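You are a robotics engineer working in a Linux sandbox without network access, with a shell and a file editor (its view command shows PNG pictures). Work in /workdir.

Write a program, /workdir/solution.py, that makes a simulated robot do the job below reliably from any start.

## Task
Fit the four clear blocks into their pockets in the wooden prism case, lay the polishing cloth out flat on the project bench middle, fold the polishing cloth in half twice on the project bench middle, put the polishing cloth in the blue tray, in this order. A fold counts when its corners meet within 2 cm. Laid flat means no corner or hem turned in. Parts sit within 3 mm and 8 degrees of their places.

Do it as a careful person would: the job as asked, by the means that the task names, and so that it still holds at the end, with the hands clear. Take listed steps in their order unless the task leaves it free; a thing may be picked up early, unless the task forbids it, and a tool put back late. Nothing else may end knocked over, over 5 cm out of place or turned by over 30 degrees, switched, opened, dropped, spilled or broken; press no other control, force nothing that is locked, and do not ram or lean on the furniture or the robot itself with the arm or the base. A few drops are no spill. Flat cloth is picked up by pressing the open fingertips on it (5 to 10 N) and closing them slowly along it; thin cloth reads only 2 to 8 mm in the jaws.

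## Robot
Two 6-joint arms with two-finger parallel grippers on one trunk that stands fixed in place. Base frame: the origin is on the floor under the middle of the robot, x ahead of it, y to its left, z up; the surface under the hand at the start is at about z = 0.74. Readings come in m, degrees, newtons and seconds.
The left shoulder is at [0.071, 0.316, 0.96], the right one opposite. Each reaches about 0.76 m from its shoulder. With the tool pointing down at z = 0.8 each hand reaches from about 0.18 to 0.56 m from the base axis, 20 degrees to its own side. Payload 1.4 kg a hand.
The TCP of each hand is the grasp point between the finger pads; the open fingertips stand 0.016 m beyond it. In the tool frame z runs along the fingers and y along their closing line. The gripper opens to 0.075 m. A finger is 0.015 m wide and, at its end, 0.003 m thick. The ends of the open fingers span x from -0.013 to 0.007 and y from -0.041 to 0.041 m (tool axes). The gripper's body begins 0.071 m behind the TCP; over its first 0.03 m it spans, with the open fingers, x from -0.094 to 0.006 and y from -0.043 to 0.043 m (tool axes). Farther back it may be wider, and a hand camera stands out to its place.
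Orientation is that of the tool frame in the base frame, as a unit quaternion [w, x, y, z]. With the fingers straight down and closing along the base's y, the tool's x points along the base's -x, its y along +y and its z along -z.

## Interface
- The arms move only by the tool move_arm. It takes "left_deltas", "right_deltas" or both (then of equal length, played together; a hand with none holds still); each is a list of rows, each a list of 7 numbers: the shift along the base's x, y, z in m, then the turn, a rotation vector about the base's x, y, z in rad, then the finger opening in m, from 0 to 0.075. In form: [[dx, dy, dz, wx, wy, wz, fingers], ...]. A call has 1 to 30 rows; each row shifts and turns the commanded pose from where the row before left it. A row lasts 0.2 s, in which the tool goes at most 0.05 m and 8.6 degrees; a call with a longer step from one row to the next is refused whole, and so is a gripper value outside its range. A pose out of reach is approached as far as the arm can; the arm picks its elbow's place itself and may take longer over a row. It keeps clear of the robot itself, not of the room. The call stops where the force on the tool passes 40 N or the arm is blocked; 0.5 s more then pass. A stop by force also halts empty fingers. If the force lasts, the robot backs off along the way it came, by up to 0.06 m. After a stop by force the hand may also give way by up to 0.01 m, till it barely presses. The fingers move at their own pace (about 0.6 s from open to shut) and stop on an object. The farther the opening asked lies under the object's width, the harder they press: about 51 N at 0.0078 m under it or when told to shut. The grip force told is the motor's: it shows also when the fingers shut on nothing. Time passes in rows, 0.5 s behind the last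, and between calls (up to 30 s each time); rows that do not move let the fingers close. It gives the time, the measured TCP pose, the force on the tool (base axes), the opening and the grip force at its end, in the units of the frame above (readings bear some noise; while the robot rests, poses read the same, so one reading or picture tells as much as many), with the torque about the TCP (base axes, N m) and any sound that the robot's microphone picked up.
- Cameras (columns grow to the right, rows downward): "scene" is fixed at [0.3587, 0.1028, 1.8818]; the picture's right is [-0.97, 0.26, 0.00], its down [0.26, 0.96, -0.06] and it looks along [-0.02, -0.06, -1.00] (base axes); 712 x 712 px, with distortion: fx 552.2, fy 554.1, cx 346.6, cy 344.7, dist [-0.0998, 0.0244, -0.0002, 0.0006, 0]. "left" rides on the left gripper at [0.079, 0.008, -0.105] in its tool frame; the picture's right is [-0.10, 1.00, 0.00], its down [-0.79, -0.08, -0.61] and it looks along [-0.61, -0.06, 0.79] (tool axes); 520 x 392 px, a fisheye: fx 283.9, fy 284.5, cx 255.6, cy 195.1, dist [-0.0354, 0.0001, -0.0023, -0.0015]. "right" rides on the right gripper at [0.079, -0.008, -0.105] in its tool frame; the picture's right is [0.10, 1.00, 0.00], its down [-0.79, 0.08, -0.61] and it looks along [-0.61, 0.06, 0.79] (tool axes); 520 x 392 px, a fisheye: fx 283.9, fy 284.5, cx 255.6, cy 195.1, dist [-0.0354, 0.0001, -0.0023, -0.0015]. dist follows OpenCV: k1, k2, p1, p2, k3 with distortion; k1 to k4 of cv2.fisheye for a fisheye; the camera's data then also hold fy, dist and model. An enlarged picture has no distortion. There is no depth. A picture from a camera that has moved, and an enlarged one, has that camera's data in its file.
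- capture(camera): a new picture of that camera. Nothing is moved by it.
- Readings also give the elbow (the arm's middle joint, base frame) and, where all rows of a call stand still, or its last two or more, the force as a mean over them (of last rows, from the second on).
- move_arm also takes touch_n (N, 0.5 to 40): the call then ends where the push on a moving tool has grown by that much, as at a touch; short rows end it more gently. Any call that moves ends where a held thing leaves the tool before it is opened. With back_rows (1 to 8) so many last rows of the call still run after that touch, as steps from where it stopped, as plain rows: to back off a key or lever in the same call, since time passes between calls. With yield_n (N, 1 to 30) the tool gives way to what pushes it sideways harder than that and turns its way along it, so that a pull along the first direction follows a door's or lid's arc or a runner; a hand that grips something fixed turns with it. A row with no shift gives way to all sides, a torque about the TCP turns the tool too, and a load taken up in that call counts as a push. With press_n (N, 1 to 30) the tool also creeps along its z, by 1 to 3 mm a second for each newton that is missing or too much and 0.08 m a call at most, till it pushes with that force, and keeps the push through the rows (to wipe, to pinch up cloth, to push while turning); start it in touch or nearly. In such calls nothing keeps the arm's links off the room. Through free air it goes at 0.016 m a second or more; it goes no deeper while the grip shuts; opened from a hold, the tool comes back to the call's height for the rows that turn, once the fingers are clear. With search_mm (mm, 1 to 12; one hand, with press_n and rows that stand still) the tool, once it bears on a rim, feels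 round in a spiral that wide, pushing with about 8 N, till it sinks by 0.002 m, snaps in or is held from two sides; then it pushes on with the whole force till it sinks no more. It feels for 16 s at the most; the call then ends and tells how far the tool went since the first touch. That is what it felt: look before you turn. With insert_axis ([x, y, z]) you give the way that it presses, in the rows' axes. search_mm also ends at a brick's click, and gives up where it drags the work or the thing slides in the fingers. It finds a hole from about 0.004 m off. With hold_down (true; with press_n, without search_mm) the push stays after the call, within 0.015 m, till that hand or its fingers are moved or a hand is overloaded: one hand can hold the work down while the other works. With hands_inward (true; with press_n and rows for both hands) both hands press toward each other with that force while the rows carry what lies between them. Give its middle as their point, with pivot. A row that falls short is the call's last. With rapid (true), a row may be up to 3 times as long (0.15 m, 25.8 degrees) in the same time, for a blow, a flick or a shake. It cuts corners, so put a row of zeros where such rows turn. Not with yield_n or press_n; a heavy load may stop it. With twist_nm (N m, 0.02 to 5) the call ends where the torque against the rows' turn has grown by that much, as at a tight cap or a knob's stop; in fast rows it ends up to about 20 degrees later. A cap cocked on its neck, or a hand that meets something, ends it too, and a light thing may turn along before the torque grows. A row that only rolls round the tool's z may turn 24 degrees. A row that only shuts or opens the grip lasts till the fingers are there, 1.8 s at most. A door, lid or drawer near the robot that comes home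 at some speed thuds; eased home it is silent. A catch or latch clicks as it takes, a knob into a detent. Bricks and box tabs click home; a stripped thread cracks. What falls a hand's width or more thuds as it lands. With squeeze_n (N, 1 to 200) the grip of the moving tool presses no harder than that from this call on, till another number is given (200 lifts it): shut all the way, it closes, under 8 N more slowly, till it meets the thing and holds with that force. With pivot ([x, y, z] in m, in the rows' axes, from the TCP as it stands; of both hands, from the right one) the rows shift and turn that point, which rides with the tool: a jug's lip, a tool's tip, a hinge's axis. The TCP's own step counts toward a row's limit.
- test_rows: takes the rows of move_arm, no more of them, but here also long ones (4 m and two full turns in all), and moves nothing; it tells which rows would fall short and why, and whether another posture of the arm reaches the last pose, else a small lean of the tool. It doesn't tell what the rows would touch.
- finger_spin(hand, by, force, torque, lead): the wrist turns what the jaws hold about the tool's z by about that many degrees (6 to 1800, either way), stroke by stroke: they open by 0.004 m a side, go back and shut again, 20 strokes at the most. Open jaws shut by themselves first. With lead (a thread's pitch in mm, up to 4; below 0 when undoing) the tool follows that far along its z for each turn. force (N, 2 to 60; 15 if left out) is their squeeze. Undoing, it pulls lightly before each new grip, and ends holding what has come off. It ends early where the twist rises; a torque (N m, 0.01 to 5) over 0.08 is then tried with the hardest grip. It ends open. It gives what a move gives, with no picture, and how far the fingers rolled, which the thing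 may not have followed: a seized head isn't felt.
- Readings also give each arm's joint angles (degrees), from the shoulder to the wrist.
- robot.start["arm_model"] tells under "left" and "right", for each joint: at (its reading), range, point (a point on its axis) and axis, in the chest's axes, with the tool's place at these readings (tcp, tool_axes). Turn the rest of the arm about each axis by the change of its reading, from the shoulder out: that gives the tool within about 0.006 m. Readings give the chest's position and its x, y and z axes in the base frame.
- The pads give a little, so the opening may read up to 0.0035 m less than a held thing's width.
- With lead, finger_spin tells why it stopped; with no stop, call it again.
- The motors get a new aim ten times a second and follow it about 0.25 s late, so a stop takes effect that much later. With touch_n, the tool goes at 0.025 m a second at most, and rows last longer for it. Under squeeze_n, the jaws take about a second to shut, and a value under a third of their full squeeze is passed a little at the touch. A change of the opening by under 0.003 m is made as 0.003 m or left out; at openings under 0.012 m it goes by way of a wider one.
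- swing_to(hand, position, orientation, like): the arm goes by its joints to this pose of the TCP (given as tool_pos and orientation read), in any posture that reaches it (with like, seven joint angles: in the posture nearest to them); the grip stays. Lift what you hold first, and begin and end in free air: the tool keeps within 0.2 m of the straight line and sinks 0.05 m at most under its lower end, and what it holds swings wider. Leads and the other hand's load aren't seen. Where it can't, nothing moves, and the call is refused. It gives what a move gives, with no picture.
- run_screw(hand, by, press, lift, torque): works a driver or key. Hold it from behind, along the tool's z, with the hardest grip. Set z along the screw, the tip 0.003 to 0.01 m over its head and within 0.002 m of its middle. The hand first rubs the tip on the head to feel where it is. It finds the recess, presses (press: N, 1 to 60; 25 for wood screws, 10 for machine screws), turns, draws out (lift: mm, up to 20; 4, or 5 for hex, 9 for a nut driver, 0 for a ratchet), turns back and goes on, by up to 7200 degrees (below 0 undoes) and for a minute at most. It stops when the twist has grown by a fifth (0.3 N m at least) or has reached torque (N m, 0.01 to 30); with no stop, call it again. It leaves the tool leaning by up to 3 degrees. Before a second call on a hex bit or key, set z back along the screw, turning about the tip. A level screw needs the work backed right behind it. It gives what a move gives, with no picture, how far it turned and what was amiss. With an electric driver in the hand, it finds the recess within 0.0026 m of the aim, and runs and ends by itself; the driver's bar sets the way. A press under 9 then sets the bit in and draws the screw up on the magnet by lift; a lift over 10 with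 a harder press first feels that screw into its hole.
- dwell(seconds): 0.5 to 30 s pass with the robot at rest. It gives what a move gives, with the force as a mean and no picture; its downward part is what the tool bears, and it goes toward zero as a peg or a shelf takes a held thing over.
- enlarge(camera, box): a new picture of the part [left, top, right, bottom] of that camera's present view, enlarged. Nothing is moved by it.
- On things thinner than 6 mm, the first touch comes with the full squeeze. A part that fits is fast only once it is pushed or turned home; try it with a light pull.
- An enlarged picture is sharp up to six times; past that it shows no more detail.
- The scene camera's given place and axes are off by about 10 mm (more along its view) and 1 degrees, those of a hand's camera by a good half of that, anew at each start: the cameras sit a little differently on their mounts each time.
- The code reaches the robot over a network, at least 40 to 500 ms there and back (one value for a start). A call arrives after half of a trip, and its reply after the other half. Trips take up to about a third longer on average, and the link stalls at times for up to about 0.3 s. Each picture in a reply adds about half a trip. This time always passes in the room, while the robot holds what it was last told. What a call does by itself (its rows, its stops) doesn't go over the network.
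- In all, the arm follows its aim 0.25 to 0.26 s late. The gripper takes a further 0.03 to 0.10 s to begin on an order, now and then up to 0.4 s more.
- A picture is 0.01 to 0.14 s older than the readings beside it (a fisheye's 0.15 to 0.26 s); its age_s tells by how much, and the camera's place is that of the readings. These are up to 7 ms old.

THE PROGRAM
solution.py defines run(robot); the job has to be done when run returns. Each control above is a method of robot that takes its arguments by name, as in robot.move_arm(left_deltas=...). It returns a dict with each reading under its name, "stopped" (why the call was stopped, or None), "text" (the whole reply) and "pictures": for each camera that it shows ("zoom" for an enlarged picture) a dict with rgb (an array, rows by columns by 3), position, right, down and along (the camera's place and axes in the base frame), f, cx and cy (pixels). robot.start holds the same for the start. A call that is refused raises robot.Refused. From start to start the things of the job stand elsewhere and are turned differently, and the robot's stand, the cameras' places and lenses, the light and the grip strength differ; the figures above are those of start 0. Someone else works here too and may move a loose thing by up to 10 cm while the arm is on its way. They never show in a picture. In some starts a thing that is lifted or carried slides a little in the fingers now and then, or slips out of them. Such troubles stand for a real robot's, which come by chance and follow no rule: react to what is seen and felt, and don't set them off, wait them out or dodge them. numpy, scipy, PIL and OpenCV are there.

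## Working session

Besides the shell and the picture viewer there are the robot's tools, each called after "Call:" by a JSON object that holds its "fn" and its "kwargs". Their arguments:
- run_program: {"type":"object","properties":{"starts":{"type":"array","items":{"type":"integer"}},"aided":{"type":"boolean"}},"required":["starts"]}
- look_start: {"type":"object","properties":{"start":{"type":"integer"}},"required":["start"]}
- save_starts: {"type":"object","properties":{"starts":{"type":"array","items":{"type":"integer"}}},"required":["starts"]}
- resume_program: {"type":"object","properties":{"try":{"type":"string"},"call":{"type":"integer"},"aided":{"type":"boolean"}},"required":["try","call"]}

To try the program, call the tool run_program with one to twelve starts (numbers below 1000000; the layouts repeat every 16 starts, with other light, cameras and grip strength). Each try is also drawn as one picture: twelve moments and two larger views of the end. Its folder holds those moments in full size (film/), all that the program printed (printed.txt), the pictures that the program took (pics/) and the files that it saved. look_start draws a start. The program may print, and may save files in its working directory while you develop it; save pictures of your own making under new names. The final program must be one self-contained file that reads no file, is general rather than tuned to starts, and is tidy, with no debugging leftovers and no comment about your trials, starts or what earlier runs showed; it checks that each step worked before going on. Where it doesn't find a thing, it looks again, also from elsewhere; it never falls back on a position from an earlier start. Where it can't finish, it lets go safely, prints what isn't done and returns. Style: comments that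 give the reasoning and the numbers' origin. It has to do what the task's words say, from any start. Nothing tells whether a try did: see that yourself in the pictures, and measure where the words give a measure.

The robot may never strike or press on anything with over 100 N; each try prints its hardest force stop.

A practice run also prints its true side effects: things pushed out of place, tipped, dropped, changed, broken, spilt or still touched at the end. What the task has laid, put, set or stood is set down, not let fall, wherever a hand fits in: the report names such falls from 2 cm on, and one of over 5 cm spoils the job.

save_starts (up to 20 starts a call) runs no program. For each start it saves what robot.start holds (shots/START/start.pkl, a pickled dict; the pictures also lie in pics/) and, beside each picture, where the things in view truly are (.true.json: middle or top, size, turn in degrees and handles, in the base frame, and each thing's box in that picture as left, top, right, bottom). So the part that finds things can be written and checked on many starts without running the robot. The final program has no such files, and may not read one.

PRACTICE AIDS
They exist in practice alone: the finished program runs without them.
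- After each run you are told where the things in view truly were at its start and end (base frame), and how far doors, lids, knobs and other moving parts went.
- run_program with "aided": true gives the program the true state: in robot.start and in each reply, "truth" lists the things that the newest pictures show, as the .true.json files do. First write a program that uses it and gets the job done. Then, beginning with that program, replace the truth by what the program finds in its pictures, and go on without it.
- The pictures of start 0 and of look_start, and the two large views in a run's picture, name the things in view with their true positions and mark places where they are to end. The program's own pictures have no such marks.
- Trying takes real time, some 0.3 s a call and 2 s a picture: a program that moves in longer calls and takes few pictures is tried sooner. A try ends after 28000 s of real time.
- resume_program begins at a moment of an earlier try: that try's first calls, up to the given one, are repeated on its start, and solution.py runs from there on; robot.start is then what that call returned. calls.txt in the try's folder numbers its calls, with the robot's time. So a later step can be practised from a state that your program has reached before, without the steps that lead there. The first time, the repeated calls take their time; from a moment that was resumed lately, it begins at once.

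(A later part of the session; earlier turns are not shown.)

```bash
cd /workdir; ls; wc -l src/*.py | tail -80
```

```text
__pycache__
both.sh
build.sh
last.sh
log.txt
mk.sh
pics
runs
shots
solution.py
src
start0
v
    82 src/e_room.py
    99 src/f_blocks.py
   172 src/g_plan.py
   141 src/h_setup.py
     8 src/hm.py
   361 src/i_blockjob.py
   123 src/j_cloth.py
    28 src/k0.py
    23 src/k1.py
   223 src/k_clothhands.py
     1 src/keys.py
   349 src/l_clothjob.py
    33 src/load.py
     7 src/m1.py
   113 src/m2.py
    34 src/m3.py
    20 src/m4.py
    27 src/m5.py
    24 src/m6.py
    31 src/m7.py
    15 src/mont.py
    11 src/pm.py
    41 src/rp.py
    14 src/t1.py
    26 src/t10.py
    29 src/t11.py
     5 src/t12.py
    19 src/t13.py
     9 src/t14.py
    13 src/t15.py
    24 src/t16.py
    21 src/t17.py
    10 src/t18.py
    12 src/t19.py
    16 src/t2.py
    18 src/t20.py
    14 src/t21.py
    16 src/t22.py
     9 src/t23.py
    11 src/t24.py
    27 src/t3.py
    16 src/t30.py
    13 src/t31.py
    21 src/t32.py
    12 src/t33.py
     8 src/t34.py
     6 src/t35.py
     5 src/t36.py
    45 src/t4.py
    20 src/t40.py
    14 src/t41.py
     9 src/t42.py
    12 src/t43.py
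    11 src/t44.py
    14 src/t5.py
    32 src/t6.py
    19 src/t7.py
    15 src/t8.py
    18 src/t9.py
     8 src/z1.py
     9 src/z10.py
    18 src/z11.py
     8 src/z12.py
     7 src/z13.py
     9 src/z14.py
    11 src/z15.py
    12 src/z16.py
     8 src/z17.py
     9 src/z18.py
     8 src/z19.py
    12 src/z2.py
    10 src/z20.py
    18 src/z3.py
    12 src/z4.py
     9 src/z5.py
     6 src/z6.py
    11 src/z7.py
    15 src/z8.py
    10 src/z9.py
  6265 total
```

```bash
cd /workdir; cat src/l_clothjob.py
```

```text
# ---------------------------------------------------------------------------
# The cloth: laying it out, folding it, and putting it away
# ---------------------------------------------------------------------------

NEARLY_OPEN = 0.72
ROUNDS = 8
SQUARE = np.array([[1, 1, 0], [-1, 1, 0], [-1, -1, 0], [1, -1, 0]]) * SIDE / 2

# How the hands take the line to be folded: how far from its ends, with what opening and push,
# and between which readings the jaws hold all plies.
Pinch = namedtuple("Pinch", "inset span force least most")
ONE_PLY = Pinch(0.012, 0.043, 10.0, 0.0007, 0.005)
TWO_PLIES = Pinch(0.017, 0.054, 18.0, 0.00205, 0.005)

# How the folded cloth is laid: where its middle is to be, the crease's heading, to which side of that the hands
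# draw it (1: left), how far their wrists are tipped that way, and over what distance they come down.
Lay = namedtuple("Lay", "middle heading way roll run")


class ClothJob(ClothHands):
    def __init__(self, place):
        super().__init__(place)
        self.left, self.right = self.rig.hands
        self.lane = None        # where the cloth's middle is to be while it is being laid out
        self.tray_home = None
        self.surround = None
        self.let_go_at = []     # (place, worth as a corner) where the hands last held the cloth
        self.trail = None       # the direction in which it trailed from there
        self.missed = []
        self.hems = []          # for each hem by which it was hung while nearly open, whether that was the near one

    def look(self):
        """How the cloth lies, by an enlarged picture with the arms out of the way."""
        for board_in_view in (False, False, True):
            self.place.park(board_in_view)
            plan = self.place.bench_map(self.rig.look())
            for blob in blobs_in(ndimage.binary_opening(plan.logs[..., 0] - plan.logs[..., 1] > CLOTH_RED, iterations=3), 0.004, plan.step)[:1]:
                surround = (hull_of(plan.xy[blob])[:, None] + arc(0.035, 0, 315, 7)).reshape(-1, 2)
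                self.surround = at_height(surround, BENCH_Z)
                lie = Lie(self.rig.look(None, self.surround), surround.min(0) - 0.015, surround.max(0) + 0.015, plan.bare[0] - plan.bare[1])
                self.rig.robot.note('lie', tag=self.tag, low=surround.min(0), high=surround.max(0)); truth_log(self.rig, self.tag, lie)
                return lie
        raise Trouble("the cloth can't be seen")

    def still_lies(self, lie):
        """Someone may have moved the cloth while the hands were on their way."""
        area = lie.strayed(self.rig.look(None, self.surround)); log('   strayed', round(area * 1e6))
        return area < 0.0004

    def slide_tray(self, shift):
        """Takes the tray by the middle of its right wall and slides it along the bench."""
        rig, hand, T = self.rig, self.right, self.place.pose_of(TRAY)
        yaw = wrap(yaw_of(T), math.pi / 2)
        wall = T[:3, 3] + along(yaw - math.pi / 2) * (TRAY_SIDE / 2 - 0.002) + 0.011 * EZ
        self.facing_play = 3 * DEG
        self.hover(self.poses_for({hand: Goal(wall, yaw)})[1], 0.035)
        self.lead({hand: Goal(wall, yaw)}, speed=0.08)
        rig.set_grip(hand, 0, rows=5); log('   tray grip', hand.opening, hand.force)
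        self.lead({hand: Goal(wall + shift, yaw)}, speed=0.08)
        rig.set_grip(hand, 0.035, rows=3)
        self.lead({hand: Goal(wall + shift + 0.07 * EZ, yaw)})
        self.place.park()
        found = self.place.find(TRAY)
        self.place.enter(TRAY, found[0] if found else shifted(T, shift))

    def make_room(self):
        """Chooses a lane for laying out. The bench's middle is to the robot's left, so the lane is as far to the
        right of it as the right arm's reach demands. The tray is slid aside if it is in the way."""
        room = self.room
        self.place.survey()
        heap = room.things.pop("cloth", None)
        rim = at_height(round_the_rim(SQUARE[:, :2] * 1.06, 0.02)[0], 0.005)
        # The hands can't begin to lay the cloth down nearer than 0.215 m, and must draw it out by some centimetres.
        x, middle = max(0.26, room.front + 0.025) + SIDE / 2, room.left - 0.59

        def fault(lane):
            reach = np.linalg.norm((lane + SQUARE[3] - self.right.shoulder)[:2])
            return (((lane[1] - middle) / 0.06) ** 2 + (max(0, reach - 0.59) / 0.02) ** 2
                    + 8 * (1 - room.clearance(lane + rim, ("tray",), bench=False) / 0.03) ** 2)

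        self.lane = min((vec(x, middle + aside, BENCH_Z) for aside in np.arange(-0.11, 0.045, 0.005)), key=fault)
        tray = apply(self.place.pose_of(TRAY), at_height(round_the_rim(TRAY.outline, 0.01)[0], 0))
        shift = self.lane[1] - SIDE / 2 - 0.035 - tray[:, 1].max()
        if heap and cdist(apply(heap[1], at_height(round_the_rim(heap[0].outline, 0.01)[0], 0)), tray).min() < 0.02:
            shift = min(shift, -0.05)
        log('lane', self.lane[:2], 'middle', room.left - 0.59, 'shift', shift, list(room.things))
        if shift < -0.012:
            if self.tray_home is None:
                self.tray_home = self.place.pose_of(TRAY)[:3, 3]
            self.slide_tray(EY * shift)

    def tray_back(self):
        for _ in range(2):
            if self.tray_home is not None and np.linalg.norm(self.tray_home - self.place.pose_of(TRAY)[:3, 3]) > 0.015:
                self.slide_tray(self.tray_home - self.place.pose_of(TRAY)[:3, 3])

    # Laying out. Hung from two points and drawn over the bench, a cloth trails its true corners last,
    # and they lie open. Hung from two neighbouring corners, it comes down flat.

    def choose_tips(self, lie):
        """The two tips that are likeliest to be neighbouring corners: their worth, the facing across
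        the line between them, and the poses for pinching them."""
        rated = []
        for tip in lie.tips():
            held = [worth for place, worth in self.let_go_at if np.linalg.norm(place - tip.place) < 0.07 and lie.share < 0.85]
            worth = min([tip.clean] + held)
            score = 2 * worth - sum(np.linalg.norm(place - tip.place) < 0.03 for place in self.missed)
            if self.trail is not None and lie.share < 0.7:
                behind = lie.rim @ self.trail
                score += 0.8 * ((tip.place @ self.trail - behind.min()) / np.ptp(behind)) ** 2
            rated.append((tip.place, worth, score, bool(held) and worth < 0.3))
        options = []
        for (a, worth_a, score_a, stale_a), (b, worth_b, score_b, stale_b) in itertools.permutations(rated, 2):
            distance, facing = np.linalg.norm(b - a), wrap(heading(b - a) - math.pi / 2)
            if 0.15 < distance < 0.43 and abs(facing) < 105 * DEG:
                score = score_a + score_b - 3 * (stale_a and stale_b and lie.share < 0.7) + 2 * math.exp(-((distance - SIDE) / 0.1) ** 2)
                if lie.share > 0.3:     # a hem is straight, and the hands lay best going away from the robot
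                    score += math.exp(-(lie.bulge(a, b) / 0.03) ** 2) - 3 * ((lie.middle - a) @ along(facing)[:2] > 0)
                options.append((score, (a, b), (worth_a, worth_b), facing))
        best = (-5,)
        self.facing_play = 30 * DEG
        for score, places, worths, facing in sorted(options, key=lambda option: -option[0]):
            if score < best[0]:
                break
            grips = {hand: self.grip_for(hand, lie, place, facing) for hand, place in zip((self.right, self.left), places)}
            score -= 0.2 * sum(strain for strain, _ in grips.values())
            poses = {hand: T for hand, (_, T) in grips.items()}
            if score > best[0] and space_between(*(hand.bulk(T) for hand, T in poses.items())) > 0.015:
                best = (score, dict(zip(grips, worths)), facing, poses)
        log(' tips', [(r[0].round(3).tolist(), round(r[1], 2), round(r[2], 2), r[3]) for r in rated])
        if len(best) == 1:
            raise Trouble("no two corners of the cloth can be reached")
        log(' pair', round(best[0], 2), [fingertip(T)[:2] for T in best[3].values()], round(best[2] / DEG))
        return best[1:]

    def choose_hem(self, lie, corners):
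        """Of a cloth that is nearly open, the near or the far hem, whichever has the better corners.
        Gives their worth, the facing across the hem, and the poses for pinching them."""
        self.facing_play, options = 15 * DEG, []
        for a, b in itertools.permutations(corners, 2):
            facing = wrap(heading(b - a) - math.pi / 2)
            if np.linalg.norm(b - a) < 1.1 * SIDE and abs(facing) < 50 * DEG:
                grips = {hand: self.grip_for(hand, lie, place, facing) for hand, place in zip((self.right, self.left), (a, b))}
                # With both fingertips on the cloth, a pinch is 31 mm from a corner that is sound.
                flaws = vec(*(np.linalg.norm(fingertip(T)[:2] - place) - 0.031 for (_, T), place in zip(grips.values(), (a, b))))
                cost = flaws.max() + flaws.sum() + 0.002 * sum(strain for strain, _ in grips.values()) + 0.012 * self.hems.count((a + b)[0] / 2 < lie.middle[0])
                options.append((cost, {hand: float(flaw < 0.012) for hand, flaw in zip(grips, flaws)}, facing, {hand: T for hand, (_, T) in grips.items()}))
                log('  hem', ((a + b) / 2).round(2), (flaws * 1e3).round(), round(cost, 3))
        return min(options, key=lambda option: option[0])[1:]

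    def hang(self, lie, worths, facing, poses):
        """Lifts the cloth by two pinches, stretches it, and draws it out along the lane."""
        self.rig.robot.note('pair', G=list(poses.values()))
        hands, tips = list(poses), {hand: fingertip(T) for hand, T in poses.items()}
        self.hover(poses)
        if not self.still_lies(lie):
            return
        if not self.pinch(poses):
            self.missed += [tips[hand][:2] for hand in hands if not self.holds(hand)]
            self.undo_pinch({hand: np.zeros(3) for hand in hands}); log(' missed')
            return
        # A pinched hem that is turned over stays turned in, so the hands draw the cloth the way it leaves them.
        # A heap is drawn toward the robot, which leaves its true corners where they are best taken next.
        way = 1 if lie.share > 0.3 and (lie.middle - tips[self.right][:2]) @ along(facing)[:2] < 0 else -1
        last = self.lane[0] + SIDE / 2 - 0.005 if way > 0 else max(0.255, self.room.front + 0.04)
        first = last - way * 0.385
        twist = {hand: wrap(stance_of(T)[0] - facing) for hand, T in poses.items()}

        def station(x, z, span):
            return {hand: Goal(vec(x, self.lane[1] + hand.sign * span / 2, BENCH_Z + z), twist[hand]) for hand in hands}

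        span = np.linalg.norm(tips[self.left] - tips[self.right]) - PINCH_SPAN
        inward = along(facing + math.pi / 2) * PINCH_SPAN / 2
        self.lead({hand: Goal(tips[hand] + 0.09 * EZ - 0.04 * way * along(facing) - hand.sign * inward, facing + twist[hand]) for hand in hands},
                  station(first + 0.11 * way, 0.37, span), speed=0.16)
        span = self.stretch(span)
        # The cloth hangs 0.29 to 0.33 m long, and up to 7 cm less under a pinch that is not at a corner.
        # Its lower hem must meet the bench at a shallow slant, or it is tucked under.
        low = station(first + 0.16 * way, 0.265, span) if min(worths.values()) > 0.5 else station(first + 0.21 * way, 0.215, span)
        end = station(last, 0.006, min(span, SIDE - 0.03))
        if not self.lead(station(first, 0.345, span), station(first, 0.315, span), low, station(last - 0.02 * way, 0.02, min(span, SIDE - 0.03)), end):
            self.lead(end)
        log(' laid', way, round(span, 3), [hand.opening for hand in hands], list(worths.values()))
        self.let_go_at = [(fingertip(hand.at)[:2], worths[hand]) for hand in hands]
        self.trail, self.missed = vec(-way, 0), []
        self.hems = self.hems + [way < 0] if lie.share > NEARLY_OPEN else []
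        self.undo_pinch({hand: EY * hand.sign * (span < SIDE - 0.04) for hand in hands})

    def iron(self, lie, corner):
        """Smooths out a corner that is curled: the jaws open on the cloth, so that one finger pins it
        while the other wipes outward. Says whether a hand could reach."""
        foot = lie.rim_from(corner)[0]
        short = np.linalg.norm(corner - foot)
        outward = unit(at_height([corner - foot + 0.012 * unit(corner - lie.middle)], 0)[0])
        tip = at_height([foot], BENCH_Z)[0] - outward * np.clip(short + 0.008, 0.03, 0.04)
        self.facing_play = 8 * DEG
        strain, hand, facing = min(((sum(self.poses_for({hand: Goal(tip + outward * out, facing)})[0] for out in (0, 0.035 + short)), hand, facing)
                                    for hand in self.rig.hands for facing in heading(outward) + vec(90, -90) * DEG), key=lambda option: option[0])
        log(' iron', hand.side, round(strain, 1), corner.round(2), round(short * 1e3))
        if strain > 12:
            return False
        T = self.poses_for({hand: Goal(tip, facing)})[1][hand]
        self.rig.robot.note('pair', G=[T])
        self.hover({hand: T}, 0.014)
        self.lead({hand: goal_of(raised(T, 0.035))}, {hand: goal_of(raised(T, 0.016))})
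        jaws = np.linspace(0.014, OPEN, 8)
        steps = [shifted(T, T[:3, 1] * np.sign(T[:3, 1] @ outward) * (opening - 0.014) / 2) for opening in jaws]
        steps += line(steps[-1], shifted(steps[-1], outward * short), 0.06)
        pressed = [hand.pressing(step, 7) for step in steps]
        way = line(hand.aim, T, rows=2) + line(T, pressed[0], rows=3) + pressed[1:] + pressed[-1:] + line(steps[-1], raised(steps[-1], 0.04), rows=4)
        self.rig.play({hand: way}, {hand: np.r_[[0.014] * 4, jaws, [OPEN] * (len(way) - 12)]})
        return True

    def lay_out(self):
        """Gives the cloth's lie once it is flat."""
        ironed = 0
        for attempt in range(ROUNDS):
            self.tag = f'r{attempt}'
            lie = self.look()
            if lie.share < NEARLY_OPEN:
                self.hang(lie, *self.choose_tips(lie))
                continue
            corners = lie.full_square()
            gaps = cdist(corners, lie.rim).min(1)
            log('  gaps', corners.round(2).tolist(), (gaps * 1e3).round(), round(lie.shortfall(corners) * 1e3))
            if lie.shortfall(corners) < 0.011 + 0.0003 * attempt:
                return lie
            if ironed < 2 and 0.009 < gaps.max() < 0.03 and self.iron(lie, corners[gaps.argmax()]):
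                ironed += 1
            else:
                ironed = 0
                self.hang(lie, *self.choose_hem(lie, corners))
        raise Trouble("the cloth won't lie flat")

    def centre(self, lie):
        """Draws the flat cloth by its left hem onto the bench's middle, as far as there is room."""
        corners = at_height(lie.full_square(), BENCH_Z)
        middle, rim = corners.mean(0), at_height(lie.rim[::15], BENCH_Z + 0.005)
        want = vec(self.room.front + 0.24, self.room.left - 0.59, BENCH_Z) - middle
        pull = np.sign(want) * np.maximum(0, np.abs(want) - 0.025)
        pull[0] = max(pull[0], 0.41 - middle[0]) * (pull[0] < 0)
        while pull[1] > 0.01 and self.room.clearance(rim + pull, ("tray",), bench=False) < 0.012:
            pull[1] -= 0.005
        log(' centre', want, pull)
        if pull[1] > 0.015:
            right, left = halving_line(corners[:, :2], 90 * DEG)
            facing = heading(left - right)
            self.shove({self.left: Goal(left - along(facing) * 0.018 + along(facing + math.pi / 2) * np.clip(-pull[0] / pull[1], 0, 0.6) * SIDE / 2,
                                        facing - math.pi * (facing > 0))}, middle, middle + pull, 0)
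            self.tag = 'centred'
            return self.look()
        return lie

    # Folding. The hands pinch both ends of the line to be folded, lift it till the halves hang
    # side by side, and draw these out on the bench.

    def fold_way(self, ends, pinch, lay):
        """The stations from the pinch to the finished fold."""
        middle, angle = (ends[0] + ends[1]) / 2, heading(ends[1] - ends[0])
        span = np.linalg.norm(ends[1] - ends[0]) - 2 * pinch.inset
        onward = along(lay.heading + math.pi / 2) * lay.way
        end = lay.middle + onward * (SIDE / 4 - pinch.span / 2)
        start = end - onward * (lay.run + 0.03)

        def station(point, z, angle, roll):
            return {hand: Goal(point + EZ * z + along(angle) * hand.sign * span / 2, angle, -lay.way * roll) for hand in (self.right, self.left)}

        # The halves hang 0.15 to 0.165 m long.
        return ([station(middle, 0, angle, 0), station(middle, 0.07, angle, lay.roll / 3),
                 station((middle + start) / 2, 0.185, (angle + lay.heading) / 2, lay.roll)]
                + [station(end - onward * back, z, lay.heading, lay.roll)
                   for back, z in ((lay.run + 0.03, 0.18), (lay.run, 0.158), (0.6 * lay.run, 0.115), (0.02, 0.02), (0, 0.008))])

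    def fold(self, direction, pinch, lays, lie=None):
        """Folds the cloth along its middle line of about this direction; says whether that was carried out."""
        for attempt in range(5):
            lie = lie or self.look()
            ends = halving_line(lie.quadrangle()[0], direction)
            self.facing_play = 8 * DEG
            strain = math.inf
            for lay in lays:
                option = self.steady(self.fold_way(ends, pinch, lay))
                if option[0] < strain - 2:
                    (strain, stations), chosen = option, lay
                if strain < 8:
                    break
            log(' fold', round(strain, 1), chosen, [(round(g.facing / DEG), round(g.lean / DEG)) for g in stations[0].values()])
            poses = self.poses_for(stations[0])[1]
            self.rig.robot.note('pair', G=list(poses.values()))
            self.hover(poses, pinch.span)
            if self.still_lies(lie):
                self.pinch(poses, pinch.force); fold_log(self.rig, 'up', poses)
                if all(pinch.least < hand.opening < pinch.most for hand in poses):
                    self.lead(*stations[1:4]); fold_log(self.rig, 'hang', {h: h.aim for h in poses})
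                    self.lead(*stations[4:]); fold_log(self.rig, 'down', {h: h.aim for h in poses})
                    self.let_go(*poses, span=0.026)
                    return True
                self.undo_pinch({hand: np.zeros(3) for hand in poses}, pinch.span)
            lie = None
        return False

    def fold_twice(self, lie):
        y = min(lie.middle[1], max(lie.middle[1] - 0.05, 0.11))
        self.fold(90 * DEG, ONE_PLY, [Lay(vec(0.42, lie.middle[1], BENCH_Z), 90 * DEG, 1, roll * DEG, 0.24) for roll in (30, 20)], lie)
        self.tag = 'fold1'
        right, left = halving_line(self.look().quadrangle()[0], 90 * DEG)
        middle, facing = (right + left) / 2, heading(left - right)
        self.shove({hand: Goal(middle + along(facing) * hand.sign * 0.115, facing) for hand in (self.right, self.left)},
                   middle, vec(max(0.42, self.room.front + 0.19), y - 0.02, BENCH_Z), 5 * DEG - facing)
        self.tag = 'turned'
        self.fold(105 * DEG, TWO_PLIES, [Lay(vec(x, y - 0.02, BENCH_Z), heading * DEG, 1, roll * DEG, 0.24)
                                         for roll in (32, 24) for heading in (100, 90) for x in (0.41, 0.39)])
        self.tag = 'fold2'
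        return self.look()

    # Putting away

    def put_away(self, lie):
        T = self.place.pose_of(TRAY)
        tray, yaw = T[:3, 3], wrap(yaw_of(T), math.pi / 2)
        inward = along(yaw - math.pi / 2)
        back, crease = halving_line(lie.quadrangle()[0], 190 * DEG)
        for _ in range(2):
            askew = wrap(heading(inward) - heading(crease - back))
            if abs(askew) < 20 * DEG:
                break
            middle, to = (back + crease) / 2, tray - inward * 0.27
            self.facing_play = 5 * DEG
            hand, facing = min(itertools.product(self.rig.hands, vec(-135, -90, -45, 0, 45) * DEG), key=lambda option: sum(
                self.poses_for({option[0]: goal})[0] for goal in (Goal(middle, option[1]), Goal(to, option[1] + askew))))
            self.shove({hand: Goal(middle, facing)}, middle, to, 1.15 * askew)
            self.tag = 'shoved'
            back, crease = halving_line(self.look().quadrangle()[0], heading(crease - back) + 0.9 * askew)
        self.facing_play = 8 * DEG
        tip, facing, end = crease + unit(back - crease) * 0.012, heading(crease - back) + math.pi / 2, tray + inward * 0.078
        marks = [(tray - inward * 0.145, 0.05), (tray - inward * 0.08, 0.05), (tray, 0.035), (end, 0.02), (end, 0.008)]
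        _, stations = min((self.steady([{hand: Goal(tip, facing)}] + [{hand: Goal(point + EZ * z, yaw)} for point, z in marks])
                           for hand in self.rig.hands), key=lambda option: option[0])
        poses = self.poses_for(stations[0])[1]
        self.rig.robot.note('pair', G=list(poses.values()))
        self.hover(poses, 0.036)
        self.pinch(poses)
        self.lead(*stations[1:], speed=0.08)
        self.let_go(*poses)
        self.tag = 'tray'
        self.look()
        self.tray_back()
```

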